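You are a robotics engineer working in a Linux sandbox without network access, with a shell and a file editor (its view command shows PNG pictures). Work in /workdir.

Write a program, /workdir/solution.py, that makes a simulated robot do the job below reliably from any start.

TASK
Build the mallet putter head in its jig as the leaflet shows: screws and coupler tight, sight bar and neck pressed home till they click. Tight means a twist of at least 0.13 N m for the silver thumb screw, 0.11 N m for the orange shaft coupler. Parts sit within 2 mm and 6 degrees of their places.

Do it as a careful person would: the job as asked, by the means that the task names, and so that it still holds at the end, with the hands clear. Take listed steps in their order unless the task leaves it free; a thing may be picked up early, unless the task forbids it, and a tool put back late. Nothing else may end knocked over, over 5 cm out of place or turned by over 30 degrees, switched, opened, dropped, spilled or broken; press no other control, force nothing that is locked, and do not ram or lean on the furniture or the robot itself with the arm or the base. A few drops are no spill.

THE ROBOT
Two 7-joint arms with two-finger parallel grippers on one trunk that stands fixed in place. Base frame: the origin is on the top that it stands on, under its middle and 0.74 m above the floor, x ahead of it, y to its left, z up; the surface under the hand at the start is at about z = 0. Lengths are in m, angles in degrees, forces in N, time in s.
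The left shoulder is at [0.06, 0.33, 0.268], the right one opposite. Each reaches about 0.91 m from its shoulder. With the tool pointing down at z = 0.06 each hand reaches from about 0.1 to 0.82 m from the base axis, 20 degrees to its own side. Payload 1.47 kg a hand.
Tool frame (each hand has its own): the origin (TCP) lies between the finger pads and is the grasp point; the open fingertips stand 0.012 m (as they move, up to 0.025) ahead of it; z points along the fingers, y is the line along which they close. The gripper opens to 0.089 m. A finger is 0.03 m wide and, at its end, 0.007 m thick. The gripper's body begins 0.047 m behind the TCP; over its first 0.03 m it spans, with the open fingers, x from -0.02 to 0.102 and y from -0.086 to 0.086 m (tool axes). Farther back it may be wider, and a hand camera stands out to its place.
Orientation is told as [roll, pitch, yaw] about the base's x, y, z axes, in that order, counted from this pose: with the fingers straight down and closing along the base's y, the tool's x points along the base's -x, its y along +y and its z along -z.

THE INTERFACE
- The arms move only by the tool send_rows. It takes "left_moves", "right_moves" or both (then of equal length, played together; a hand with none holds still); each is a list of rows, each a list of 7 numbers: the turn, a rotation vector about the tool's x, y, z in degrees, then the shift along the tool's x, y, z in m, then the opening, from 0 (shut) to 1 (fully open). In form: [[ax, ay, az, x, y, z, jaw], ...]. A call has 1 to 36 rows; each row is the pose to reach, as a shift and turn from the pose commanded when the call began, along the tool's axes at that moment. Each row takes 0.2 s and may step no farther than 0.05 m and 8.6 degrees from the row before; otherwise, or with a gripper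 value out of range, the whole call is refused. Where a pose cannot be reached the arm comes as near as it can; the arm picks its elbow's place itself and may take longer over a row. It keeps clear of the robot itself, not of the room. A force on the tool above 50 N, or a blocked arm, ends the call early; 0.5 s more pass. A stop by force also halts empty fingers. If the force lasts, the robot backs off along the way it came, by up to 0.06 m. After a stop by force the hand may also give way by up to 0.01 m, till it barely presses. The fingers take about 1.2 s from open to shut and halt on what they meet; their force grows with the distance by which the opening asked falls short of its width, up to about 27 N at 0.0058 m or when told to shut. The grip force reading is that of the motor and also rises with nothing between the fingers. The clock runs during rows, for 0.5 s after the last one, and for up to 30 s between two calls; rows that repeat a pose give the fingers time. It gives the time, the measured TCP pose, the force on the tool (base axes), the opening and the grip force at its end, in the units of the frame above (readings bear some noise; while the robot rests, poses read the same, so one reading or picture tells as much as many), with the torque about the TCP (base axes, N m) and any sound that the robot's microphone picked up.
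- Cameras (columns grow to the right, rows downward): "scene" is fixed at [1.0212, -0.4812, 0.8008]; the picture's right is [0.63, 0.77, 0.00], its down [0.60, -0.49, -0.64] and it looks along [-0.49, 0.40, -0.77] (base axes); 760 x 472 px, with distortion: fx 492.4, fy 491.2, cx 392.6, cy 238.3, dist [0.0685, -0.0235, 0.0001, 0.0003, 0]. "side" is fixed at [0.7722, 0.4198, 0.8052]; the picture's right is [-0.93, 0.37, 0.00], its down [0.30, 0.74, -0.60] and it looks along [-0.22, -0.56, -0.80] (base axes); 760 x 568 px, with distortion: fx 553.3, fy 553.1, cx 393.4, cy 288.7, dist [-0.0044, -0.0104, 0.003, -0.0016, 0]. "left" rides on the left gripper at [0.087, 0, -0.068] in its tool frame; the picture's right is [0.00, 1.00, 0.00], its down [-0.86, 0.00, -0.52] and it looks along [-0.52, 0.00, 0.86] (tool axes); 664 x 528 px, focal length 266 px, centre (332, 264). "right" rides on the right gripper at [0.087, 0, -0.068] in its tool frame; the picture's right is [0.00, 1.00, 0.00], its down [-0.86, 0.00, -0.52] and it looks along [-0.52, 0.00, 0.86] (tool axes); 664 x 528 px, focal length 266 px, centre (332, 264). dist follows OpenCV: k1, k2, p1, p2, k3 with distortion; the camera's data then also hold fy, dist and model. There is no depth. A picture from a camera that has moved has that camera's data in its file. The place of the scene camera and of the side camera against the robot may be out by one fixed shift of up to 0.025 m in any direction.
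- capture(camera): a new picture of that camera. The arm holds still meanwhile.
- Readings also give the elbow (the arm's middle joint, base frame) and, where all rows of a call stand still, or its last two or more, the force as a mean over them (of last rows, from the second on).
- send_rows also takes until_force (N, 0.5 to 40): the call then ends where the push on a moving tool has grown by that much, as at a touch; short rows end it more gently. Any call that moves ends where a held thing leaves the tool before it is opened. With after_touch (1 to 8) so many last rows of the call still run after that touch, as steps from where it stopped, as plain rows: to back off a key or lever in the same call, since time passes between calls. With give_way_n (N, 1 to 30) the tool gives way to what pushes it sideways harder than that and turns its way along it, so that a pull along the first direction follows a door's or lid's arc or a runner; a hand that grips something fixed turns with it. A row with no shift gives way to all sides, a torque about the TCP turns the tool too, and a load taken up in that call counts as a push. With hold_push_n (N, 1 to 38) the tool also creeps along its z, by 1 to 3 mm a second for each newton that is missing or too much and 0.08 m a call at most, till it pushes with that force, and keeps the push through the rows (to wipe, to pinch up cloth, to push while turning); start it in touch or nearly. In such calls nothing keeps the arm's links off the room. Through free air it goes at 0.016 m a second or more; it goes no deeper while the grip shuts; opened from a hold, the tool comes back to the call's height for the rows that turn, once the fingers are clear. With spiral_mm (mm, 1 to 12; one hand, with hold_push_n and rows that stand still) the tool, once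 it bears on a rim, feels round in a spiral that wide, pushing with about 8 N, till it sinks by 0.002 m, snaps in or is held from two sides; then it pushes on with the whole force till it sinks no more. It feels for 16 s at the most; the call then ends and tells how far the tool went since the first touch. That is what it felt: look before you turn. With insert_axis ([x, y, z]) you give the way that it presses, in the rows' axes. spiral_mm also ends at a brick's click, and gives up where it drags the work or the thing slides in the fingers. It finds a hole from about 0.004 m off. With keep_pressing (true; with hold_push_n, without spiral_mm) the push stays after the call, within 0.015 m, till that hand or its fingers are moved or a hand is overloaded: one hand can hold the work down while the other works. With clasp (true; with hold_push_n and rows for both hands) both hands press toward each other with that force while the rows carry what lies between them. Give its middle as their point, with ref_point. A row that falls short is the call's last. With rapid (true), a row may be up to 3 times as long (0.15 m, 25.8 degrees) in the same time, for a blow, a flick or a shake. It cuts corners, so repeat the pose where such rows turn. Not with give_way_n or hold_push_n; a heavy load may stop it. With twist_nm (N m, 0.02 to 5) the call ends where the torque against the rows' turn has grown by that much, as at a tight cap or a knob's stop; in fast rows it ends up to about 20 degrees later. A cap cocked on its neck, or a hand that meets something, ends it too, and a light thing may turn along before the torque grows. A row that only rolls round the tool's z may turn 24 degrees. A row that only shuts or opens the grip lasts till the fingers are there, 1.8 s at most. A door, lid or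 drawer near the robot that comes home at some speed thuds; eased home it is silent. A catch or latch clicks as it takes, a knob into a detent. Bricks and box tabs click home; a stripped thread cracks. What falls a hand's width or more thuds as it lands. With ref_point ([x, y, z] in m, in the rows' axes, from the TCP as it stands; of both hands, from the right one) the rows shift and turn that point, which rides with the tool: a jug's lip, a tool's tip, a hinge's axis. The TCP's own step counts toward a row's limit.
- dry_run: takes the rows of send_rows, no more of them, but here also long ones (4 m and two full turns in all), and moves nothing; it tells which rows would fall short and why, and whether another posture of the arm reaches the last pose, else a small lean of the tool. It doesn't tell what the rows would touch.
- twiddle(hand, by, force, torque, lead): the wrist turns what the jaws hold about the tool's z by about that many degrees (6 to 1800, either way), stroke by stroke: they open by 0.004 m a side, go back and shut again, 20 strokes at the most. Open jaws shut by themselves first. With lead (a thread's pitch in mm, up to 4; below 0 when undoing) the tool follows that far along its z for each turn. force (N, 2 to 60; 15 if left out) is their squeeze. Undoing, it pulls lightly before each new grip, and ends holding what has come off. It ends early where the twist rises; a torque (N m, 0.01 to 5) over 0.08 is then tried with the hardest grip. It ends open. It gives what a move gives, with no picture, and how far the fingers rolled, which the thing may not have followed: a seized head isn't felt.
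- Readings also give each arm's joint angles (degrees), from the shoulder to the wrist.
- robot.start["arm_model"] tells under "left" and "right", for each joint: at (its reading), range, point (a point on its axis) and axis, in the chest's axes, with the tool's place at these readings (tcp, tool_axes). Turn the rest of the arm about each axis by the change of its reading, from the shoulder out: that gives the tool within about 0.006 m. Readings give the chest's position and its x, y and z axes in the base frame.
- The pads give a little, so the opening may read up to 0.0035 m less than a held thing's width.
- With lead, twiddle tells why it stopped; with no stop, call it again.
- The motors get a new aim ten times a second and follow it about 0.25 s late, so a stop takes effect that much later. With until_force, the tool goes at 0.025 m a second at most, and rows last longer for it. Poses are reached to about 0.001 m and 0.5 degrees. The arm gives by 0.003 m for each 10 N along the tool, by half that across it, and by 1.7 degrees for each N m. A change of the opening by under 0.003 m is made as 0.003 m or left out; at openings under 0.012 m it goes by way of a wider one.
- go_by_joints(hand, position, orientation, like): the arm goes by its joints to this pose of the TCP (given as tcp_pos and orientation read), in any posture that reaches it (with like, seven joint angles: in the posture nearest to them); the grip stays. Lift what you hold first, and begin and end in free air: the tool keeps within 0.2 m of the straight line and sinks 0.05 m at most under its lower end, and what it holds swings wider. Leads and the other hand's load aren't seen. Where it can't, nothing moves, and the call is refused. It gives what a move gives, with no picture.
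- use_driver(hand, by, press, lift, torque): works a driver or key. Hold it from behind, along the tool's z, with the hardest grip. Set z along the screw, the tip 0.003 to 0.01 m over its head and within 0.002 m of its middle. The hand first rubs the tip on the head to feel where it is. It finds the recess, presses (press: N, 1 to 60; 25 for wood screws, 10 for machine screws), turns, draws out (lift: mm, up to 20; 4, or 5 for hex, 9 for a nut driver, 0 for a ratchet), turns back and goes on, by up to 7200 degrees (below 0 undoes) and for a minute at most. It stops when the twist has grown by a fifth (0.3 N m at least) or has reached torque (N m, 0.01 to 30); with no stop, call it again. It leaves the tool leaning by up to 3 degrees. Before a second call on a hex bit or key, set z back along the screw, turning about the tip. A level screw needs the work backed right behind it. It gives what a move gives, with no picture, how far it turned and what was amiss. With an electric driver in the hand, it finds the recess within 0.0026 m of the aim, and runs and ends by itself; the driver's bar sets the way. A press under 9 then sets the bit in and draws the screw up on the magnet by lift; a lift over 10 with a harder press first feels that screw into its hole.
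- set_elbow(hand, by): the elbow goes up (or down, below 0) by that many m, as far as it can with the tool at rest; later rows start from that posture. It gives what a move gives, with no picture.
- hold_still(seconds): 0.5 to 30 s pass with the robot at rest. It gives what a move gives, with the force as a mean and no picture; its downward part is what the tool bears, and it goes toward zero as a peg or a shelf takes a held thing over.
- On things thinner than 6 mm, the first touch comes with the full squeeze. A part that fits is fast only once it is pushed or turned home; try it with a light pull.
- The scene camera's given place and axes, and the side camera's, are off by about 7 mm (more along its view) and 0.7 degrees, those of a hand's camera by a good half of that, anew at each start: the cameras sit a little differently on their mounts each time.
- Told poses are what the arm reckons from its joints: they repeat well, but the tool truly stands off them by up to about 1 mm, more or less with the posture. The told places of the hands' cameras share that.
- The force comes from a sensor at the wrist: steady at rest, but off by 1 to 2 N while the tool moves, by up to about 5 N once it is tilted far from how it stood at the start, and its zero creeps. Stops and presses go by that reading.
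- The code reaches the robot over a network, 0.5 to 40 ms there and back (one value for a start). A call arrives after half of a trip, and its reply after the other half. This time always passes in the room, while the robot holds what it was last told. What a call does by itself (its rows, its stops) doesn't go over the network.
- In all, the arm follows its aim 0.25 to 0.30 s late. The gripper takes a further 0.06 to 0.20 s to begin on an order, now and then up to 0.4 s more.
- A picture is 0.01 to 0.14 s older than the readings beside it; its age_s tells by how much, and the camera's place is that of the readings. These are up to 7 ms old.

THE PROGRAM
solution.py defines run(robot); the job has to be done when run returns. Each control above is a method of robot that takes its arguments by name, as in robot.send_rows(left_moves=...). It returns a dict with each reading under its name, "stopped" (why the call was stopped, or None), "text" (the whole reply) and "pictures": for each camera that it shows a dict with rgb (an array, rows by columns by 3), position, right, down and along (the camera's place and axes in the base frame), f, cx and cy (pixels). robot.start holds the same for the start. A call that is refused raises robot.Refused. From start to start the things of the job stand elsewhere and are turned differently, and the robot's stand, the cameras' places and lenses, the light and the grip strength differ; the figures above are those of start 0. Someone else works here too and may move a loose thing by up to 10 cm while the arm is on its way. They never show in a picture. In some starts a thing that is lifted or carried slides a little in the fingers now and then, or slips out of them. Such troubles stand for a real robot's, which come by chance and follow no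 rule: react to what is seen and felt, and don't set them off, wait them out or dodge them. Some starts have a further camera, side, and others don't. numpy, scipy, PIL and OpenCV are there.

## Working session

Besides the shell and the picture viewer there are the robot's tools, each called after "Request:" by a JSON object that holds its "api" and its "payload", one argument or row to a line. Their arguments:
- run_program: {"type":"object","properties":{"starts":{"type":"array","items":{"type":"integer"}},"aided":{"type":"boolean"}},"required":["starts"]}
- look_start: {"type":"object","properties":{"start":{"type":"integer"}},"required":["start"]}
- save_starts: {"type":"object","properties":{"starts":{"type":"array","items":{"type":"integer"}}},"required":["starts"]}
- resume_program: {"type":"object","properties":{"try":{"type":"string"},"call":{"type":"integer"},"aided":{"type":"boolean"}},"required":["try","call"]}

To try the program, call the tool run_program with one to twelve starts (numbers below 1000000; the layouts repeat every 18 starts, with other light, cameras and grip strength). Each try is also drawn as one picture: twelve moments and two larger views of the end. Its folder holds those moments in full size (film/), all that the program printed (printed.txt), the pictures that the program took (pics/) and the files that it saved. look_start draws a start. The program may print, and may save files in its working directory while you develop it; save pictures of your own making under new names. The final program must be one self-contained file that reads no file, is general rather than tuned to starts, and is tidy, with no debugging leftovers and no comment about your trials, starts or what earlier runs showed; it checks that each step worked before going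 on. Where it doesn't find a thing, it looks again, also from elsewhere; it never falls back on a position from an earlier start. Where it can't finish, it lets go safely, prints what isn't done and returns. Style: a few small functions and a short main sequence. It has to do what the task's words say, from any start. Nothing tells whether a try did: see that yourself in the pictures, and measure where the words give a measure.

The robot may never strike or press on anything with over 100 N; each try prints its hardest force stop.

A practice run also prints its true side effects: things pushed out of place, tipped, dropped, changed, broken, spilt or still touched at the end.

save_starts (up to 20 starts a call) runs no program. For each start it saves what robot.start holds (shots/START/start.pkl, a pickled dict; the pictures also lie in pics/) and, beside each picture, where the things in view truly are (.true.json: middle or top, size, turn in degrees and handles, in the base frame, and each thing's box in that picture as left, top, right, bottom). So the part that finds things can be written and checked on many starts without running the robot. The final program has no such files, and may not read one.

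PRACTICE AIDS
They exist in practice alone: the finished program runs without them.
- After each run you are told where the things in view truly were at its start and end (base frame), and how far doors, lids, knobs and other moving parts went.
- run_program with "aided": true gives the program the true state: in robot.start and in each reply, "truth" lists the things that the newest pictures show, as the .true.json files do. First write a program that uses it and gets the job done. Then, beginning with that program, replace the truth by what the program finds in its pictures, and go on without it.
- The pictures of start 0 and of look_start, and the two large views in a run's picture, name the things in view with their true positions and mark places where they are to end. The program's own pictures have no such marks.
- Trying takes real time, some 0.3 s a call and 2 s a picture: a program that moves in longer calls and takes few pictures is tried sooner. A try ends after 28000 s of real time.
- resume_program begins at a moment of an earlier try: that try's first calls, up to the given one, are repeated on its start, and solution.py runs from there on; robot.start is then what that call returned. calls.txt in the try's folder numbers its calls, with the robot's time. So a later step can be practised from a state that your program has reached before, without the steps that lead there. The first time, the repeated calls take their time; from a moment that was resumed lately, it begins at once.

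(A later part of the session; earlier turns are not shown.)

```bash
cd /workdir; ls; ls src dev; wc -l src/*; cat dev/build.sh; cat dev/harness.py; cat dev/m_run.py
```

```text
dev
pics
runs
shots
solution.py
src
start0
v
dev:
ba0.py
ba1.py
base0.py
base1.py
build.sh
c1.py
d1.py
d2.py
f1.py
f2.py
found10.pkl
found11.pkl
found12.pkl
found14.pkl
found16.pkl
found17.pkl
found3.pkl
found4.pkl
found5.pkl
found7.pkl
found9.pkl
g1.py
g2.py
g3.py
g4.py
g5.py
gt.pkl
harness.py
m_run.py
m_survey.py
m_t1.py
m_t2.py
m_t3.py
mont.py
mounts.pkl
p1.py
par.sh
rv.py
t.py
tk.py

src:
a_head.py
b_shape.py
c_models.py
c_things.py
d_vision.py
e_hand.py
f_find.py
g_grip.py
h_job.py
z_run.py
   72 src/a_head.py
  126 src/b_shape.py
   60 src/c_models.py
   99 src/c_things.py
  174 src/d_vision.py
  132 src/e_hand.py
  178 src/f_find.py
  110 src/g_grip.py
  398 src/h_job.py
   11 src/z_run.py
 1360 total
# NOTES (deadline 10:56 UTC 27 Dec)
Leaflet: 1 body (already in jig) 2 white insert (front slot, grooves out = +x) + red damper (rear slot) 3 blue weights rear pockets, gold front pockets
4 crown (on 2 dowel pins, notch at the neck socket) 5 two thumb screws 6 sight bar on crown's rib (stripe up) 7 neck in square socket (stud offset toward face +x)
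8 ferrule over stud 9 coupler (KNURL DOWN, thin sleeve with bore up).
#!/bin/bash
# usage: build.sh main.py
cd /workdir; cat src/[a-y]_*.py "$@" > solution.py


# ---- dev harness
import pickle,time,os,traceback
np.set_printoptions(precision=1,suppress=True,linewidth=200)
class Spy:
    def __init__(s,robot,n=0): s.r,s.start,s.n,s.log,s.t=robot,robot.start,n,open('log.txt','w',buffering=1),0
    def __getattr__(s,name):
        def call(**k):
            r=getattr(s.r,name)(**k); s.n+=1; s.t=r.get('t',s.t); s.last=r
            if name!='capture':
                h=k.get('hand') or ('left' if 'left_moves' in k else 'right')
                opts={a:b for a,b in k.items() if not a.endswith('_moves') and a not in('hand','position','orientation','like')}
                extra=[l for l in r['text'].split('\n') if not l.startswith(('t:','left_','right_','chest','left joints','right joints'))]
                print(f"  {s.n} t={s.t} {name} {h[0]} {opts or ''} p={np.array(r[h+'_tcp_pos'])*1e3} o={np.array(r[h+'_orientation'])} F={np.array(r[h+'_contact_force'])} M={r[h+'_torque']} w={r[h+'_grip_width']*1e3:.1f}/{r[h+'_grasp_force']}",*extra,r['stopped'] and name=='twiddle' and 'STOPPED='+r['stopped'] or '',file=s.log)
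            return r
        return call
SPY=None; META={}
def note(*a): print(f'[{SPY.n}]',*a,file=SPY.log)
def show(T): return 'None' if T is None else f"{T[:3,3]} tilt {angle(T[:3,2],(0,0,1)):.1f} yaw {np.degrees(np.arctan2(T[1,0],T[0,0])):.1f}"
def hook(owner,name,after=None,before=None):
    f=owner[name] if isinstance(owner,dict) else getattr(owner,name)
    def g(*a,**k):
        if before: before(*a,**k)
        r=f(*a,**k)
        if after: after(r,*a,**k)
        return r
    owner.__setitem__(name,g) if isinstance(owner,dict) else setattr(owner,name,g)
def on_look(p,h):
    p.n=SPY.n; raw=SPY.last['pictures'][h.name]
    cv2.imwrite(f'p{SPY.n}.png',raw['rgb'][:,:,::-1])
    META[SPY.n]=dict(hand=h.name,tool=p.tool,mount=p.mount,grippers=p.grippers,white=p.white,f=raw['f'],cx=raw['cx'],cy=raw['cy'],state=state(JOB),truth=SPY.last.get('truth'))
    pickle.dump(META[SPY.n],open(f'p{SPY.n}.pkl','wb'))
def state(job):
    ix=lambda p:None if p is None else job.things.index(p)
    return dict(T=[t.T for t in job.things],done=[ix(p) for p in job.done],hands=[dict(mount=h.mount,white=h.white,opening=h.opening,part=ix(h.part),grip=h.grip and tuple(h.grip),aim=h.aim,**{k:getattr(h,k) for k in ('offset',) if hasattr(h,k)}) for h in job.hands])
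def checkpoint(job,tag):
    pickle.dump(state(job),open(f'ck{SPY.n}.pkl','wb')); note('CHECKPOINT',tag,f'real {time.time()-T0:.0f} cpu {time.process_time():.0f}')
def restore(job,f):
    s=pickle.load(open(f,'rb'))
    for t,T in zip(job.things,s['T']): t.T=T
    job.done=[job.things[k] for k in s['done']]
    for h,d in zip(job.hands,s['hands']):
        h.__dict__.update(d); h.part=None if d['part'] is None else job.things[d['part']]; h.grip=d['grip'] and Grip(*d['grip'])
def gdesc(g): return g and f"w{g.width:g}+{g.opening-g.width:g} tilt{angle(g.tool[:3,2],(0,0,-1)):.0f} at{g.tool[:3,3]} final={g.final}"
G=globals()
hook(Hand,'look',on_look)
hook(G,'find',lambda r,t,*a:note('find',t.name,f'{r[0]:.2f}',show(r[1])))
hook(G,'choose_grip',lambda r,h,p,t:note('grip',p.name,f'{r[0]:.1f}',gdesc(r[2]),'->',r[3] and gdesc(r[3][1])))
def on_refine(r,shape,T,*a,**k):
    import sys
    if sys._getframe(2).f_code.co_name not in('fit','<listcomp>','calibrate_by_fingers'): note('refine in',sys._getframe(2).f_code.co_name,f'share {share(r[1]):.2f} n={len(r[1])} moved',moved(r[0],shape.centre)-moved(T,shape.centre),turn_of(r[0]@inv(T)),show(r[0]))
hook(G,'refine',on_refine)
def on_locate(r,t,*a):
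    import sys
    if sys._getframe(2).f_code.co_name!='find': note('locate',t.name,f'{r[0]:.2f}',show(r[1]),'moved',r[1] is not None and t.T is not None and moved(r[1],t.shape.centre)-t.centre)
hook(G,'locate',on_locate)
hook(Job,'check',lambda r,j,h,p:note('check',p.name,f'{r[0]:.2f}',(inv(p.seat)@r[1])[:3,3],turn_of(inv(p.seat)@r[1])))
hook(Job,'line_up',lambda r,j,h:(note('tool',r[0][:3,3],'short',r[1]),checkpoint(j,'lined up '+h.part.name)))
hook(Job,'assemble',lambda r,j,p:checkpoint(j,'placed '+p.name))
hook(Job,'set_up',lambda r,j:checkpoint(j,'setup'))
hook(Job,'pick_up',lambda r,j,p:checkpoint(j,'picked '+p.name))
def begin(robot,resume=None):
    global SPY,JOB,T0
    T0=time.time(); SPY=Spy(robot,resume[1] if resume else 0); JOB=Job(SPY)
    if resume: restore(JOB,f'/workdir/runs/{resume[0]}/ck{resume[1]}.pkl')
    return JOB
def run(robot):
    job=begin(robot); job.set_up()
    for part in job.parts:
        try: job.assemble(part)
        except Failed as e:
            note('FAILED',e); print('FAILED',e)
            for h in job.hands:
                if h.part: job.let_go(h)
                h.move(shift(z=30)@h.aim)
            if part.name in ('crown','neck'): break
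    for h in job.hands: job.park(h)
```

```bash
cd /workdir; cat src/a_*.py src/b_*.py src/c_*.py
```

```text
"""Builds the mallet putter head in its jig.

Every thing has a small solid model whose edges are fitted to the hand cameras' pictures. A part that lies on its
side or upside down is turned by passing it from hand to hand. Lengths are in mm, angles in degrees, and poses are
4 x 4 matrices in the base frame unless a name says otherwise.
"""
import collections
import contextlib
import copy
import functools
import itertools
import operator
import re

import cv2
import numpy as np
from scipy.spatial.transform import Rotation

inv, norm, first = np.linalg.inv, np.linalg.norm, operator.itemgetter(0)


class Failed(Exception):
    """A step that did not work."""


class Lost(Failed):
    """A part that is nowhere to be seen."""


# ---------------------------------------------------------------------------------------------------------- poses

def pose(at=(0, 0, 0), turn=(0, 0, 0)):
    """The pose with this origin and rotation vector."""
    T = np.eye(4)
    T[:3, :3] = cv2.Rodrigues(np.radians(np.array(turn, float)))[0]
    T[:3, 3] = at
    return T


def shift(x=0.0, y=0.0, z=0.0):
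    return pose((x, y, z))


def spin(x=0.0, y=0.0, z=0.0):
    return pose(turn=(x, y, z))


def turn_of(T):
    return Rotation.from_matrix(T[:3, :3]).as_rotvec(degrees=True)


def moved(T, points):
    return points @ T[:3, :3].T + T[:3, 3]


def placed(T, at):
    """The same orientation with its origin somewhere else."""
    T = T.copy()
    T[:3, 3] = at
    return T


def unit(v):
    return v / (norm(v, axis=-1, keepdims=True) + 1e-12)


def angle(a, b):
    return np.degrees(np.arccos(np.clip(unit(np.asarray(a, float)) @ unit(np.asarray(b, float)), -1, 1)))


DOWN = spin(y=180)


# --------------------------------------------------------------------------------------------------------- shapes

def disc(diameter, x=0.0, y=0.0):
    a = np.radians(np.arange(0, 360, 9))
    return np.c_[x + diameter / 2 * np.cos(a), y + diameter / 2 * np.sin(a)]


def rect(x0, x1, y0, y1):
    return np.array([(x0, y0), (x1, y0), (x1, y1), (x0, y1)], float)


def box(length, width, x=0.0, y=0.0):
    return rect(x - length / 2, x + length / 2, y - width / 2, y + width / 2)


def rounded(outline, radius):
    """An anticlockwise outline with its outer corners rounded."""
    outline, points = np.array(outline, float), []
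    for a, b, c in zip(np.roll(outline, 1, 0), outline, np.roll(outline, -1, 0)):
        start = np.arctan2(*(b - a)[::-1]) - np.pi / 2
        sweep = (np.arctan2(*(c - b)[::-1]) - np.pi / 2 - start) % (2 * np.pi)
        arc = start + np.linspace(0, sweep, 7)
        centre = b - radius / np.cos(sweep / 2) * np.array([np.cos(arc[3]), np.sin(arc[3])])
        points += list(centre + radius * np.c_[np.cos(arc), np.sin(arc)]) if sweep < np.pi else [b]
    return np.array(points)


def prism_edges(outline, z0, z1, step):
    """Samples of an upright prism's edges as rows of point, direction, two face normals and a 'smooth' flag."""
    rows, up = [], np.array([0, 0, 1.0])
    corners = np.c_[outline, np.zeros(len(outline))]
    sides = np.roll(corners, -1, 0) - corners
    normals = np.cross(unit(sides), up)
    ends = np.cumsum(norm(sides, axis=1))
    for s in np.arange(step / 2, ends[-1], step):
        k = np.searchsorted(ends, s)
        point = corners[k] + sides[k] - unit(sides[k]) * (ends[k] - s)
        rows += [[*(point + up * z), *unit(sides[k]), *normals[k], *(up * way), 0] for z, way in ((z0, -1), (z1, 1))]
    count = int((z1 - z0) / step + 0.5)
    for corner, before, after in zip(corners, np.roll(normals, 1, 0), normals):
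        for z in z0 + (np.arange(count) + 0.5) * (z1 - z0) / max(count, 1):
            rows.append([*(corner + up * z), *up, *before, *after, before @ after > 0.9])
    return np.array(rows)


def line(start, end, normal):
    """Edge samples of a line that is drawn on a flat face."""
    along = np.subtract(end, start)
    points = np.linspace(start, end, int(norm(along) / 1.5))
    return [[*point, *unit(along), *normal, *normal, 0, *normal] for point in points]


def ring(diameter, z):
    """Edge samples of a line that runs round a cylinder."""
    return [[x * diameter / 2, y * diameter / 2, z, -y, x, 0, x, y, 0, x, y, 0, 0, x, y, 0] for x, y in disc(2)]


class Shape:
    """Upright prisms (outline, z0, z1) less the cuts, with lines marked on them and bevelled edges."""
    CELL = 0.5

    def __init__(self, solids, cuts=(), marks=(), step=1.5, matched=60, bevel=0.0):
        corners = np.array([(*p, z) for outline, *zs in solids for p in outline for z in zs])
        self.low, self.high = corners.min(0), corners.max(0)
        self.centre, self.radius = (self.low + self.high) / 2, norm(self.high - self.low) / 2
        self.corners, self.matched = corners, matched
        self.cells = np.zeros(np.ceil((self.high - self.low) / self.CELL).astype(int) + 4, bool)
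        for fill, prisms in ((True, solids), (False, cuts)):
            for prism in prisms:
                self._paint(fill, *prism)
        rows = [self._real_edges(prism_edges(*prism, step)) for prism in (*solids, *cuts)]
        rows = np.vstack(rows + list(marks))
        self.points, self.along, self.face1, self.face2, self.smooth, self.out = np.split(rows, [3, 6, 9, 12, 13], 1)
        self.smooth = self.smooth[:, 0] > 0
        self.lifted = self.points + 0.5 * self.out
        self.points -= 0.7 * bevel * self.out * ((self.face1 * self.out).sum(1, keepdims=True) < 0.9)
        inner = self.cells.copy()
        for axis, way in itertools.product(range(3), (-1, 1)):
            inner &= np.roll(self.cells, way, axis)
        skin = (np.argwhere(self.cells & ~inner) - 1.5) * self.CELL + self.low
        skin = skin[np.unique(np.floor(skin / 1.5) @ [1e6, 1e3, 1], return_index=True)[1]]
        self.skin = np.vstack([skin, self.points[~self.smooth]])

    def _paint(self, fill, outline, z0, z1):
        mask = np.zeros((self.cells.shape[0] * 4, self.cells.shape[1] * 4), np.uint8)
        cv2.fillPoly(mask, [np.int32(((outline - self.low[:2]) / self.CELL + 2) * 4)[:, ::-1].copy()], 1)
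        k0, k1 = (max(round((z - self.low[2]) / self.CELL) + 2, 0) for z in (z0, z1))
        self.cells[mask[2::4, 2::4] > 0, k0:k1] = fill

    def _real_edges(self, rows):
        """Keeps the samples that lie on an edge of the whole solid, and adds the direction in which air lies."""
        point, _, a, b, smooth = np.split(rows, [3, 6, 9, 12], 1)
        ways = np.array([a + b, a - b, b - a, -a - b])
        free = ~self.holds(point + 0.8 * ways)
        out = (ways * free[..., None]).sum(0)
        real = np.where(smooth[:, 0] > 0, free[0] & ~free[3], free.sum(0) % 2 == 1)
        return np.c_[rows, np.where(smooth > 0, a, unit(out))][real]

    def holds(self, points):
        index = np.clip((points - self.low) / self.CELL + 2, 0, np.array(self.cells.shape) - 1).astype(int)
        return self.cells[index[..., 0], index[..., 1], index[..., 2]]

    def hides(self, points, eye):
        """Which of these points the solid hides from the eye, all in the shape's own frame."""
        ways = unit(eye - points)
        nearest = ((self.centre - points) * ways).sum(1)
        test = np.flatnonzero(norm(points + ways * nearest[:, None] - self.centre, axis=1) < self.radius)
        enter = np.maximum(nearest[test] - self.radius, 0)
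        steps = enter[:, None] + np.linspace(0.15, 1, 20) ** 2 * min(2 * self.radius, 80)
        hidden = np.zeros(len(points), bool)
        hidden[test] = self.holds(points[test, None] + ways[test, None] * steps[..., None]).any(1)
        return hidden

    def seen_from(self, eye):
        """The indices of the edge samples that show from a point of the shape's own frame."""
        ways = eye - self.points
        front1, front2 = (ways * self.face1).sum(1) > 0, (ways * self.face2).sum(1) > 0
        index = np.flatnonzero(np.where(self.smooth, front1 != front2, (unit(ways) * self.out).sum(1) > -0.7))
        return index[~self.hides(self.lifted[index], eye)]

    @functools.cache
    def few_seen(self, way):
        """A fixed number of the edge samples that show from this direction."""
        index = self.seen_from(self.centre + 250 * unit(np.array(way)))
        return index[np.linspace(0, len(index) - 1, self.matched).astype(int)]

# The jig's frame lies on the table under its middle, with x toward the putter's face.
TOP = 31
HEAD = [(40, -54), (40, 54), (-9.7, 54), (-46, 31.1), (-46, -31.1), (-9.7, -54)]
BLUE_POCKETS, GOLD_POCKETS = ((-31, -17), (-31, 17)), ((12, -40), (12, 40))
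SCREW_HOLES, PINS = ((-13, -35), (-13, 35)), ((-40.6, 0), (31, -43))
JIG = Shape([(rounded(rect(-69.9, 69.9, -84.9, 84.9), 8), 0, 10.4), (rounded(rect(-58, 58, -69, 69), 5), 10.4, 20),
             (rounded(HEAD, 5) * 0.997, 20, TOP), *((disc(3.6, *at), TOP, 35) for at in PINS)],
            [*((disc(17.5, *at), 14, TOP) for at in BLUE_POCKETS + GOLD_POCKETS),
             *((disc(5.6, *at), 14, TOP) for at in SCREW_HOLES), (rect(40, 60, -32, 32), 10.4, 20),
             (rect(22.55, 28.95, -29.9, 29.9), 14, TOP), (rect(31.3, 37.8, -29.9, 29.9), 14, TOP),
             (rect(37, 41, -25.1, 25.1), 14, TOP), (rect(26.3, 35.7, 37.3, 48.7), 14, TOP)], step=2,
            matched=150)

WEIGHT_BOARD = Shape([(box(169.4, 269.4), 0, 9), (box(89.5, 89.5, -20, -40), 9, 13.5),
                      *((box(55, 7.5, -32.7, y), 9, 16) for y in (42, 92)),
                      *((box(20.5, 73.5, 56.4, y), 9, 13) for y in (-45, 45))],
                     [(box(7, 60, 55.5, y), 9, 13) for y in (-45, 45)], step=2, matched=120)
NECK_BOARD = Shape([(box(149.3, 199.3), 0, 9), *((box(24, 24, x, -70), 9, 20) for x in (-30, 40)),
                    (box(28, 28, -40), 9, 24), (box(40, 6.5, 40), 9, 14), *((disc(7, x, 65), 9, 21) for x in (-34.5, 41))],
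                   [(box(9.4, 11.4, -40), 10, 24)], step=2, matched=120)

# A part's frame lies in its underside, with the jig's axes when the part is in its place.
INSERT = Shape([(box(5, 58), 0, 16), (rect(2.5, 5.5, -24.4, 24.4), 0, 16)], bevel=0.2)
DAMPER = Shape([(box(5, 58), 0, 16)], bevel=0.2)
WEIGHT = Shape([(disc(15.8), 0, 16)], step=1, bevel=0.9)
CROWN = Shape([(rounded(HEAD, 5) * 0.998, 0, 3.8), (rect(-28, 16, -5.8, 5.8), 3.8, 12)],
              [(rect(22.4, 45, 33.4, 60), 0, 3.8), *((disc(6, *at), 0, 3.8) for at in SCREW_HOLES + PINS)], matched=80)
SCREW = Shape([(disc(4.5), 0, 9), (disc(9.6), 9, 18.4), (disc(19.4), 18.4, 26.5)], step=1, matched=80, bevel=0.3)
BAR = Shape([(box(50, 18), 0, 12)], [(box(45, 12.6), 0, 9)], matched=80, bevel=0.3,
            marks=[line((-22, y, 12), (22, y, 12), (0, 0, 1)) for y in (-0.9, 0.9)])
NECK = Shape([(box(8, 10), 0, 13), (box(11.5, 13.4), 13, 38), (rect(-5.75, 18.4, -6.7, 6.7), 38, 46),
              (disc(14.6, 12), 46, 50.6), (disc(8.6, 12), 50.6, 69), (disc(7.9, 12), 69, 79)], step=1, matched=80)
FERRULE = Shape([(disc(14.6), 0, 18)], [(disc(9.8), 0, 18)], step=1, bevel=0.3,
                marks=[ring(14.6, z) for z in (3.6, 14.4)])
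COUPLER = Shape([(disc(19), 0, 17.7), (disc(14.2), 17.7, 33.7)], [(disc(8.6), 22, 33.7)], step=1, matched=80, bevel=0.3)

# The open fingers as their own camera sees them, in the tool's frame turned about its x.
FINGERS = Shape([(rounded(rect(-half, half, back, tip), 2.5), *sorted((side * y0, side * y1))) for side in (-1, 1)
                 for half, back, tip, y0, y1 in ((14.6, -26.5, 10.1, 44.75, 46.7), (16, -6.9, 10.4, 46.7, 51.4))], step=0.7)
OPEN = 88.7
MOUNT = placed(spin(y=-31.15) @ spin(z=90), (87, 0, -68))


def fingertip(opening):
    """How far the fingertips stand ahead of the TCP."""
    return np.sqrt(55 ** 2 - (opening / 2 - 9) ** 2) - 29.7


@functools.cache
def gripper_boxes(opening, shut=OPEN):
    """The gripper as boxes in the tool's frame: fingers on their way to shut, links, body, wrist and camera."""
    y, inner, tip = opening / 2, min(opening, shut) / 2, fingertip(min(opening, shut))
    finger = [[(-15.5, inner, tip - 18), (15.5, y + 7, tip)], [(-15.5, inner, tip - 40), (15.5, y + 9, tip - 18)],
              [(-17, y + 3, tip - 58), (17, y + 22, tip - 36)], [(-12, y, -80), (12, 0.45 * y + 66, tip - 54)]]
    mirrored = [[(x0, -y1, z0), (x1, -y0, z1)] for (x0, y0, z0), (x1, y1, z1) in finger]
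    body = [[(-26, -52, -80), (26, 52, -47)], [(-58, -52, -160), (60, 52, -76)], [(-55, -55, -300), (55, 55, -150)],
            [(55, -22, -112), (112, 22, -56)]]
    return np.array(finger + mirrored + body, float)



# --------------------------------------------------------------------------------------------------------- things

# A look is the middle and the spread of log(red / green), log(green / blue) and log(brightness) against the table's,
# and the quality of fit that counts as a find for that material.
Look = collections.namedtuple('Look', 'colour spread enough')
BLUE, GOLD = Look((-0.7, -0.6, -0.7), (0.4, 0.4, 1.5), 0.55), Look((0.22, 0.9, -0.5), (0.25, 0.4, 1.5), 0.55)
RED, ORANGE = Look((0.83, 0.12, -0.8), (0.35, 0.2, 1.5), 0.55), Look((0.75, 0.62, -0.6), (0.3, 0.3, 1.5), 0.47)
GREEN, BLACK = Look((-0.5, 0.27, -1), (0.3, 0.25, 1.5), 0.47), Look((0.03, 0.1, -1.3), (0.2, 0.4, 0.6), 0.47)
WHITE, SILVER = Look((0, 0, 0.3), (0.12, 0.13, 0.6), 0.57), Look((0, 0.02, -0.2), (0.12, 0.15, 0.8), 0.42)
WOOD, GREY = Look((0.12, 0.21, 0), (0.1, 0.09, 1), 0.44), Look((0.05, 0.08, -0.8), (0.12, 0.17, 0.4), 0.38)
AS_IS, (X, Y, Z) = np.eye(4), np.eye(3)
ROLLS = [spin(z=a) for a in range(0, 360, 15)]
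ROLLS_AND_FLIPS = ROLLS + [roll @ spin(y=180) for roll in ROLLS]


def leaning(rests, axis, leans=(0, 15)):
    return [pose(turn=axis * lean) @ rest for lean in leans for rest in rests]


ANY_REST = leaning([spin(y=a) for a in range(0, 360, 30)], X, (0, 20, -20))


class Thing:
    """Something on the table. T is its pose, or None while that is not known; 'near' is where to look for it first."""
    holds = ()

    def __init__(self, name, shape, look, rests=(AS_IS,)):
        self.name, self.shape, self.look, self.rests, self.T, self.near = name, shape, look, rests, None, None

    @property
    def skin(self):
        return moved(self.T, self.shape.skin)

    @property
    def centre(self):
        return moved(self.T, self.shape.centre)

    def lose(self, near):
        self.T, self.near = None, near


class Part(Thing):
    """A loose thing that goes to a seat on its base.

    A hold is (closing axis, width, point between the pads); only the first one lets a hand put the part in.
    The part meets the rim of its seat at the height 'rim' above it and slides down to the height 'catch'. From there
    it is pressed till it clicks, or turned to a torque if it has one. Then it is 'home'.
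    """

    def __init__(self, name, shape, look, rests, symmetries, holds, base, seat, rim, catch=0.0, torque=0.0):
        super().__init__(name, shape, look, rests)
        self.symmetries = [pose(shape.centre) @ turn @ pose(-shape.centre) for turn in symmetries]
        self.holds, self.base, self.offset, self.rim, self.catch, self.torque = holds, base, seat, rim, catch, torque
        self.home = self.jammed = False

    @property
    def seat(self):
        return self.base.T @ pose(self.offset)

    @property
    def height(self):
        """How far the part stands above its place; infinite unless it has entered its seat."""
        if self.T is None:
            return np.inf
        x, y, z = moved(inv(self.seat), self.centre) - self.shape.centre
        askew = min(norm(turn_of(inv(self.seat) @ self.T @ symmetry)) for symmetry in self.symmetries)
        return z if np.hypot(x, y) < 3 and askew < 13 and z < max(self.rim - 2, self.catch + 2) else np.inf


def make_things():
    """The jig, the two boards, and the parts in the leaflet's order."""
    jig, round_rests, half_turn = Thing('jig', JIG, SILVER), (AS_IS, spin(y=90)), (AS_IS, spin(z=180))
    insert = Part('face insert', INSERT, WHITE, leaning((*round_rests, spin(y=-90)), X, (0, 15, -15)), [AS_IS],
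                  [(X, 8, (1.5, 0, 13)), (Y, 58, (0, 0, 8))], jig, (34.55, 0, 15), 16)
    damper = Part('damper', DAMPER, RED, leaning(round_rests, X), half_turn,
                  [(X, 5, (0, 0, 13)), (Y, 58, (0, 0, 8))], jig, (25.75, 0, 15), 16)
    weights = [Part(name, WEIGHT, look, round_rests, ROLLS_AND_FLIPS, [(Y, 16, (0, 0, 13)), (Z, 16, (0, 0, 8))],
                    jig, (*at, 15), 16)
               for name, look, pockets in (('blue weight', BLUE, BLUE_POCKETS), ('gold weight', GOLD, GOLD_POCKETS))
               for at in pockets]
    crown = Part('crown', CROWN, GREEN, [AS_IS] + [inv(roll) @ spin(x=11) @ roll for roll in ROLLS[::3]], [AS_IS],
                 [(Y, 12, (-4, 0, 10))], jig, (0, 0, TOP), 4)
    screws = [Part('thumb screw', SCREW, SILVER, [spin(y=a) for a in (0, 67, 97, 180)], ROLLS,
                   [(Y, 19.4, (0, 0, 22.3)), (Y, 9.6, (0, 0, 12)), (Z, 26.5, (0, 0, 13.2))],
                   jig, (*at, 26), 9, 5.5, 0.13)
              for at in SCREW_HOLES]
    bar = Part('sight bar', BAR, WHITE, leaning((AS_IS, spin(x=90), spin(x=180)), Y), half_turn,
               [(Y, 18, (0, 0, 8)), (X, 50, (0, 0, 6))], crown, (-6, 0, 4), 8, 2)
    neck = Part('neck', NECK, GREY, (AS_IS, spin(x=90), spin(x=-90)), [AS_IS],
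                [(Y, 13.6, (-3, 0, 39)), (X, 11.5, (0, 0, 20))], jig, (31, 43, 18.3), 13, 2)
    ferrule = Part('ferrule', FERRULE, BLACK, round_rests, ROLLS_AND_FLIPS,
                   [(Y, 14.6, (0, 0, 14)), (Z, 18, (0, 0, 9))], neck, (12, 0, 50.6), 28.4)
    coupler = Part('coupler', COUPLER, ORANGE, [spin(y=a) for a in (0, 73, 90, 105, 180)], ROLLS,
                   [(Y, 19, (0, 0, 15)), (Y, 19, (0, 0, 4)), (Y, 14.2, (0, 0, 26)), (Z, 33.7, (0, 0, 16.8))],
                   neck, (12, 0, 68.6), 10.4, 9.4, 0.11)
    return [jig, Thing('weight board', WEIGHT_BOARD, WOOD), Thing('neck board', NECK_BOARD, WOOD),
            insert, damper, *weights, crown, *screws, bar, neck, ferrule, coupler]
```

```bash
cd /workdir; cat src/d_*.py src/e_*.py
```

```text
# --------------------------------------------------------------------------------------------------------- seeing

FAINT = 160
TABLE = np.stack(np.meshgrid(np.arange(320, 740, 4), np.arange(-660, 660, 4), (7, 16, 24, 50), indexing='ij'), -1)


class Picture:
    """A hand camera's picture, with the tool's pose and the grippers that may stand in the way."""

    def __init__(self, data, tool, mount, grippers=(), white=170):
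        self.tool, self.mount, self.grippers, self.white = tool, mount, grippers, white
        self.f, self.centre = data['f'], np.array([data['cx'], data['cy']]) - 0.5
        rgb = cv2.GaussianBlur(data['rgb'].astype(np.float32), (0, 0), 0.7)
        self.rgb, self.size = rgb.astype(np.uint8), np.array(rgb.shape[1::-1])
        tone = rgb / (0.5 * cv2.GaussianBlur(rgb.mean(2), (0, 0), 3)[..., None] + 60)
        self.gx, self.gy = (cv2.Sobel(tone, cv2.CV_32F, *way, scale=1000).astype(np.int16) for way in ((1, 0), (0, 1)))
        self.noise = float(np.median(norm(self.gx[:300:2, ::2], axis=2)))

    @property
    def camera(self):
        return self.tool @ self.mount

    def pixels(self, points):
        """Where points of the camera's frame show."""
        return points[..., :2] / np.maximum(points[..., 2:], 1) * self.f + self.centre

    def covers(self, points):
        """Which points of the base frame lie in the picture with no gripper in front of them."""
        pixels = self.pixels(moved(inv(self.camera), points))
        seen = ((pixels > 3) & (pixels < self.size - 4)).all(1)
        for tool, boxes in self.grippers:
            seen &= ~boxes_hide(boxes, moved(inv(tool), points), moved(inv(tool), self.camera[:3, 3]))
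        return seen

    def colours(self, points):
        """The colours at points of the base frame, given in shape (rows, columns, 3)."""
        return sample(self.rgb, self.pixels(moved(inv(self.camera), points))).astype(np.float32)

    def relative_to(self, T):
        """The same picture with T in place of the base frame."""
        picture = copy.copy(self)
        picture.tool, picture.grippers = inv(T) @ self.tool, [(inv(T) @ tool, boxes) for tool, boxes in self.grippers]
        return picture

    def outline(self, shape, in_camera, others=()):
        """The shape's visible edge samples: their indices, pixels and normals in the picture."""
        index = shape.seen_from(inv(in_camera)[:3, 3])
        world = moved(self.camera @ in_camera, shape.lifted[index])
        keep = self.covers(world)
        for other, T in others:
            keep &= ~other.hides(moved(inv(T), world), moved(inv(T), self.camera[:3, 3]))
        index = index[keep]
        points = moved(in_camera, shape.points[index])
        pixels = self.pixels(points)
        along = self.pixels(points + shape.along[index] @ in_camera[:3, :3].T) - pixels
        keep = norm(along, axis=1) * points[:, 2] / self.f > 0.3
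        return index[keep], pixels[keep], unit(along[keep]) @ [[0, 1], [-1, 0]]

    def edge_maps(self):
        """For each of eight directions, how near a clear edge across it lies to each pixel (0 to 255)."""
        gx, gy = self.gx.astype(np.float32), self.gy.astype(np.float32)
        xx, yy, xy = (np.einsum('ijk,ijk->ij', a, b) for a, b in ((gx, gx), (gy, gy), (gx, gy)))
        strength = np.maximum(np.sqrt(xx + yy) - 2 * self.noise, 0)
        direction = np.round(np.arctan2(2 * xy, xx - yy) * 4 / np.pi).astype(int) % 8
        clear = 255 * strength / (strength + 2 * FAINT)
        maps = [cv2.dilate(clear * (direction == k), np.ones((3, 3))) for k in range(8)]
        maps = [np.maximum(maps[k], 0.7 * np.maximum(maps[k - 1], maps[k - 7])) for k in range(8)]
        return np.uint8([np.maximum(cv2.blur(m, (3, 3)) - 0.5 * cv2.blur(m, (21, 21)), 0) for m in maps])

    def table(self):
        """The pixels of the grid of points over the table, and which of them show."""
        seen = np.array([self.covers(row) for row in TABLE.reshape(len(TABLE), -1, 3)])
        points = moved(inv(self.camera), TABLE.reshape(*seen.shape, 3))
        return self.pixels(points).astype(np.float32), seen & (norm(points, axis=2) < 1.7 * self.camera[2, 3])

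    def table_colour(self):
        colours = sample(self.rgb, self.table[0])[self.table[1]].astype(float)
        warmth = (colours[:, 0] - colours[:, 2]) / (colours.sum(1) + 1)
        return np.median(colours[warmth < np.median(warmth)], 0)

    def likeness(self, look, rgb):
        """How well these pixels of the picture agree with the colour of a look (0 to 1)."""
        mix = np.float32([[1, 0, 1 / 3], [-1, 1, 1 / 3], [0, -1, 1 / 3]])
        off = (np.log(rgb / np.float32(self.white) + 0.08) @ mix - np.float32(look.colour)) / np.float32(look.spread)
        return np.exp(-np.einsum('ijk,ijk->ij', off, off))

    def explain(self, thing):
        """Takes the edges of a thing that has been found out of the search for the others."""
        _, pixels, normals = self.outline(thing.shape, inv(self.camera) @ thing.T)
        directions = np.round(np.arctan2(normals[:, 1], normals[:, 0]) * 8 / np.pi)
        for k, edges in enumerate(self.edge_maps):
            columns, rows = np.int32(np.round(pixels[(directions - k + 2) % 8 < 5])).T
            mask = np.zeros_like(edges)
            mask[rows, columns] = 1
            edges[cv2.dilate(mask, np.ones((5, 5))) > 0] //= 3

    def edge_strength(self, pixels, normals):
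        """How sharply the colour changes across the given normals, at pixels of shape (samples, offsets, 2)."""
        gx, gy = (sample(g, pixels) for g in (self.gx, self.gy))
        nx, ny = normals[:, None, None, 0], normals[:, None, None, 1]
        across, along = norm(gx * nx + gy * ny, axis=2), norm(gy * nx - gx * ny, axis=2)
        return np.maximum(across - along - self.noise, 0)

    def match(self, shape, poses, offsets):
        """A quick score of the shape's edges for each of the poses (rows), shifted by each offset (columns)."""
        T = inv(self.camera) @ poses
        R, at = T[:, :3, :3], T[:, None, :3, 3]
        index = np.array([shape.few_seen(tuple(way)) for way in np.round(4 * unit((-at @ R)[:, 0] - shape.centre))])
        points = shape.points[index] @ R.transpose(0, 2, 1) + at
        pixels = self.pixels(points)
        along = self.pixels(points + shape.along[index] @ R.transpose(0, 2, 1)) - pixels
        direction = np.round(np.arctan2(along[..., 1], along[..., 0]) * 8 / np.pi + 4).astype(int) % 8
        middle = points.mean((0, 1))
        shifts = self.pixels(middle + offsets @ self.camera[:3, :3]) - self.pixels(middle)
        width, height = self.size
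        inside = ((pixels > 0) & (pixels < self.size - 1)).all(2)
        flat = np.int32(np.round(pixels) @ [1, width] + direction * width * height)
        values = self.edge_maps.take(flat[..., None] + np.int32(np.round(shifts) @ [1, width]), mode='clip')
        return (values * inside[..., None]).sum(1, dtype=np.int32) / (255 * shape.matched)

    def nearest_edges(self, pixels, normals, reach):
        """For each sample, how far along its normal the best edge lies and how clear it is (0 to 1)."""
        offsets = np.arange(-reach - 1, reach + 1.1, 0.5)
        strength = self.edge_strength(pixels[:, None] + normals[:, None] * offsets[:, None], normals)
        before, middle, after = strength[:, :-2], strength[:, 1:-1], strength[:, 2:]
        clear = middle / (middle + FAINT) * ((middle >= before) & (middle > after))
        best = np.arange(len(pixels)), np.argmax(clear * np.exp(-(offsets[1:-1] / reach) ** 2), 1)
        fine = (before[best] - after[best]) / (2 * (before + after - 2 * middle)[best] - 1e-9)
        return offsets[1:-1][best[1]] + 0.5 * np.clip(fine, -1, 1), clear[best]


def sample(image, pixels):
    pixels = pixels.astype(np.float32)
    return cv2.remap(image, pixels[..., 0], pixels[..., 1], cv2.INTER_LINEAR)


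def boxes_hide(boxes, points, eye):
    """Which points lie behind one of the boxes (rows of low and high corner), seen from the eye."""
    ways = (eye - points)[:, None] + 1e-9
    a, b = (boxes[:, 0] - points[:, None]) / ways, (boxes[:, 1] - points[:, None]) / ways
    enter, leave = np.minimum(a, b).max(2), np.maximum(a, b).min(2)
    return ((enter < leave) & (leave > 0.02) & (leave < 0.9)).any(1)


def adjust(sights, spread, reaches=(6, 4, 3, 2, 1.5, 1.5)):
    """Fits parameters, each zero give or take its spread, so that shapes' edges fall on the pictures' edges.

    sights(x) lists (picture, shape, the shape's pose in the camera's frame, the things that may hide it).
    Returns the parameters and the share of the edges that was found, for each sight.
    """
    spread = np.array(spread, float)
    x, nudge = np.zeros(len(spread)), np.eye(len(spread)) * 0.01
    for reach in reaches:
        nudged = [sights(x + d) for d in nudge]
        slopes, misses, weights = [], [], []
        for k, (picture, shape, T, others) in enumerate(sights(x)):
            index, pixels, normals = picture.outline(shape, T, others)
            miss, clear = picture.nearest_edges(pixels, normals, reach) if len(index) else (np.zeros(0),) * 2
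            ends = np.array([picture.pixels(moved(s[k][2], shape.points[index])) for s in nudged])
            slopes.append(((ends - pixels) * normals).sum(2).T * 100)
            misses.append(miss)
            weights.append(clear)
        J, miss, clear = np.vstack(slopes), np.concatenate(misses), np.concatenate(weights)
        step = np.zeros(len(x))
        for scale in (1, 0.5, 0.3, 0.3):
            weight = clear / (1 + ((miss - J @ step) / (scale * reach)) ** 2) ** 2 / reach ** 2
            step = np.linalg.solve(J.T * weight @ J + np.diag(spread ** -2), J.T * weight @ miss - x / spread ** 2)
        x = x + step
    found = [clear * np.exp(-((miss - J @ step) / 0.9) ** 2) for J, miss, clear in zip(slopes, misses, weights)]
    return x, found


# --------------------------------------------------------------------------------------------------------- moving

REACH = 715


def upright(at, yaw):
    """The tool's pose with the fingers straight down."""
    return pose(at, (0, 0, yaw)) @ DOWN


def lean_and_yaw(T):
    """Splits a tool's orientation into a yaw with the fingers down, followed by a lean (a rotation vector)."""
    lean = unit(np.cross((0, 0, -1), T[:3, 2])) * angle((0, 0, -1), T[:3, 2])
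    flat = pose(turn=-lean) @ T @ DOWN
    return lean, np.degrees(np.arctan2(flat[1, 0], flat[0, 0]))


def wrap(degrees, middle=0.0):
    return (degrees - middle + 180) % 360 - 180 + middle


class Hand:
    """One arm with its gripper and camera."""

    def __init__(self, robot, name):
        self.robot, self.name, self.side = robot, name, 1 if name == 'left' else -1
        self.shoulder = np.array([60, 330 * self.side, 268])
        self.mount, self.white, self.opening, self.other = MOUNT, 170, OPEN, None
        self.yaw, self.part, self.grip, self.clicked = 180 + 90 * self.side, None, None, False
        self.read(robot.start)

    def read(self, reply):
        self.reply = reply
        self.T = np.eye(4)
        self.T[:3, :3] = Rotation.from_euler('xyz', reply[f'{self.name}_orientation'], degrees=True).as_matrix()
        self.T = self.aim = placed(self.T @ DOWN, np.multiply(reply[f'{self.name}_tcp_pos'], 1000))
        self.width = reply[f'{self.name}_grip_width'] * 1000
        self.torque = np.array(reply[f'{self.name}_torque'])
        self.joints = reply[f'{self.name}_joint angles']
        self.clicked |= bool(re.search('heard:.*(snap|click)', reply.get('text', '')))
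        return reply

    def arm(self, T):
        """The way from the shoulder to the wrist."""
        return moved(T, np.array([0, 0, -247])) - self.shoulder

    def heading(self, T):
        """The arm's direction; the wrist's range of yaw begins and ends there."""
        return np.degrees(np.arctan2(*self.arm(T)[1::-1]))

    def can_reach(self, T):
        return 280 < norm(self.arm(T)) < REACH and abs(wrap(lean_and_yaw(T)[1] - self.heading(T) - 180)) < 160

    def is_at(self, T):
        return norm(self.T[:3, 3] - T[:3, 3]) < 4 and norm(turn_of(inv(T) @ self.T)) < 4

    def is_twisted(self):
        """Whether the arm has drifted far from its natural posture."""
        return max(abs(self.joints[0] + self.side * self.heading(self.T)), abs(self.joints[2])) > 50

    def within_reach(self, T):
        """The pose, drawn toward the shoulder if it is too far out."""
        way = self.arm(T)
        excess = max(norm(way[:2]) - np.sqrt((REACH - 3) ** 2 - way[2] ** 2), 0)
        return shift(*-excess * unit(way[:2])) @ T

    def path(self, goals, step):
        """The poses, a row apart, on straight lines through the goals, with the wrist kept inside its range."""
        lean, yaw = lean_and_yaw(self.aim)
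        last = np.r_[self.aim[:3, 3], lean, wrap(yaw, self.heading(self.T) + 180 + self.side * self.joints[6])]
        for goal in goals:
            lean, yaw = lean_and_yaw(goal)
            near = abs(wrap(yaw - last[6])) < 25
            end = np.r_[goal[:3, 3], lean, wrap(yaw, last[6] if near else self.heading(goal) + 180)]
            change = end - last
            count = int(max(norm(change[:3]), 5.6 * (norm(change[3:6]) + abs(change[6]))) / step) + 1
            for k in *range(1, count + 1), count:
                x = last + change * k / count
                yield pose(x[:3], x[3:6]) @ spin(z=x[6]) @ DOWN
            last = end

    def move(self, *goals, opening=None, step=45, **options):
        """Moves through the goals, if any, while the fingers go to the opening. Returns why it stopped early."""
        self.opening = self.opening if opening is None else min(opening, OPEN)
        poses = list(self.path(goals or [self.aim], step))
        for start in range(0, len(poses), 36):
            batch = [inv(self.aim) @ T for T in poses[start:start + 36]]
            rows = np.array([[*turn_of(T), *T[:3, 3] / 1000, self.opening / OPEN] for T in batch]).tolist()
            aim = self.aim @ batch[-1]
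            if self.read(self.robot.send_rows(**{f'{self.name}_moves': rows}, **options))['stopped']:
                break
            miss = inv(aim) @ self.T
            if norm(miss[:3, 3]) < 1:
                self.aim = aim @ pose(miss[:3, 3] / 3, turn_of(miss) / 3)
        if self.part and self.width < 1.5:
            part, self.part = self.part, None
            part.lose(self.T[:3, 3])
            part.rests = [*part.rests, *ANY_REST][:len(ANY_REST) + 9]
            raise Failed(f'the {part.name} slipped out of the fingers')
        return self.reply['stopped']

    def push(self, force, **options):
        """Presses straight down with this force."""
        down = (-self.T[2, :3]).tolist()
        self.move(*[self.aim] * 4, hold_push_n=force, **options, **({'insert_axis': down} if options else {}))

    def twiddle(self, by):
        """Runs down the thread that is between the fingers. Returns why it stopped early."""
        return self.read(self.robot.twiddle(hand=self.name, by=by, force=15, lead=0.8))['stopped']

    def wrench(self, torque):
        """Shuts the open fingers and rolls the tool slowly up to this torque. Returns the twist that is felt."""
        slack = self.torque
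        self.move(opening=0)
        self.move(self.aim @ spin(z=60), step=14, twist_nm=torque)
        return (slack - self.torque) @ self.T[:3, 2]

    def swing(self, T):
        """Goes to a pose in free air by the joints, which brings the elbow back to its natural place."""
        heading = self.heading(T)
        like = [-self.side * heading, 0, 0, 110, 0, 70, self.side * wrap(lean_and_yaw(T)[1] - heading - 180)]
        orientation = Rotation.from_matrix((T @ DOWN)[:3, :3]).as_euler('xyz', degrees=True)
        self.read(self.robot.go_by_joints(hand=self.name, position=(T[:3, 3] / 1000).tolist(),
                                          orientation=orientation.tolist(), like=np.array(like).tolist()))

    def look(self):
        data = self.robot.capture(camera=self.name)['pictures'][self.name]
        grippers = [(self.T, gripper_boxes(round(self.width))[:-1]),
                    (self.other.T, gripper_boxes(round(self.other.width)))]
        return Picture(data, self.T, self.mount, grippers, self.white)
```

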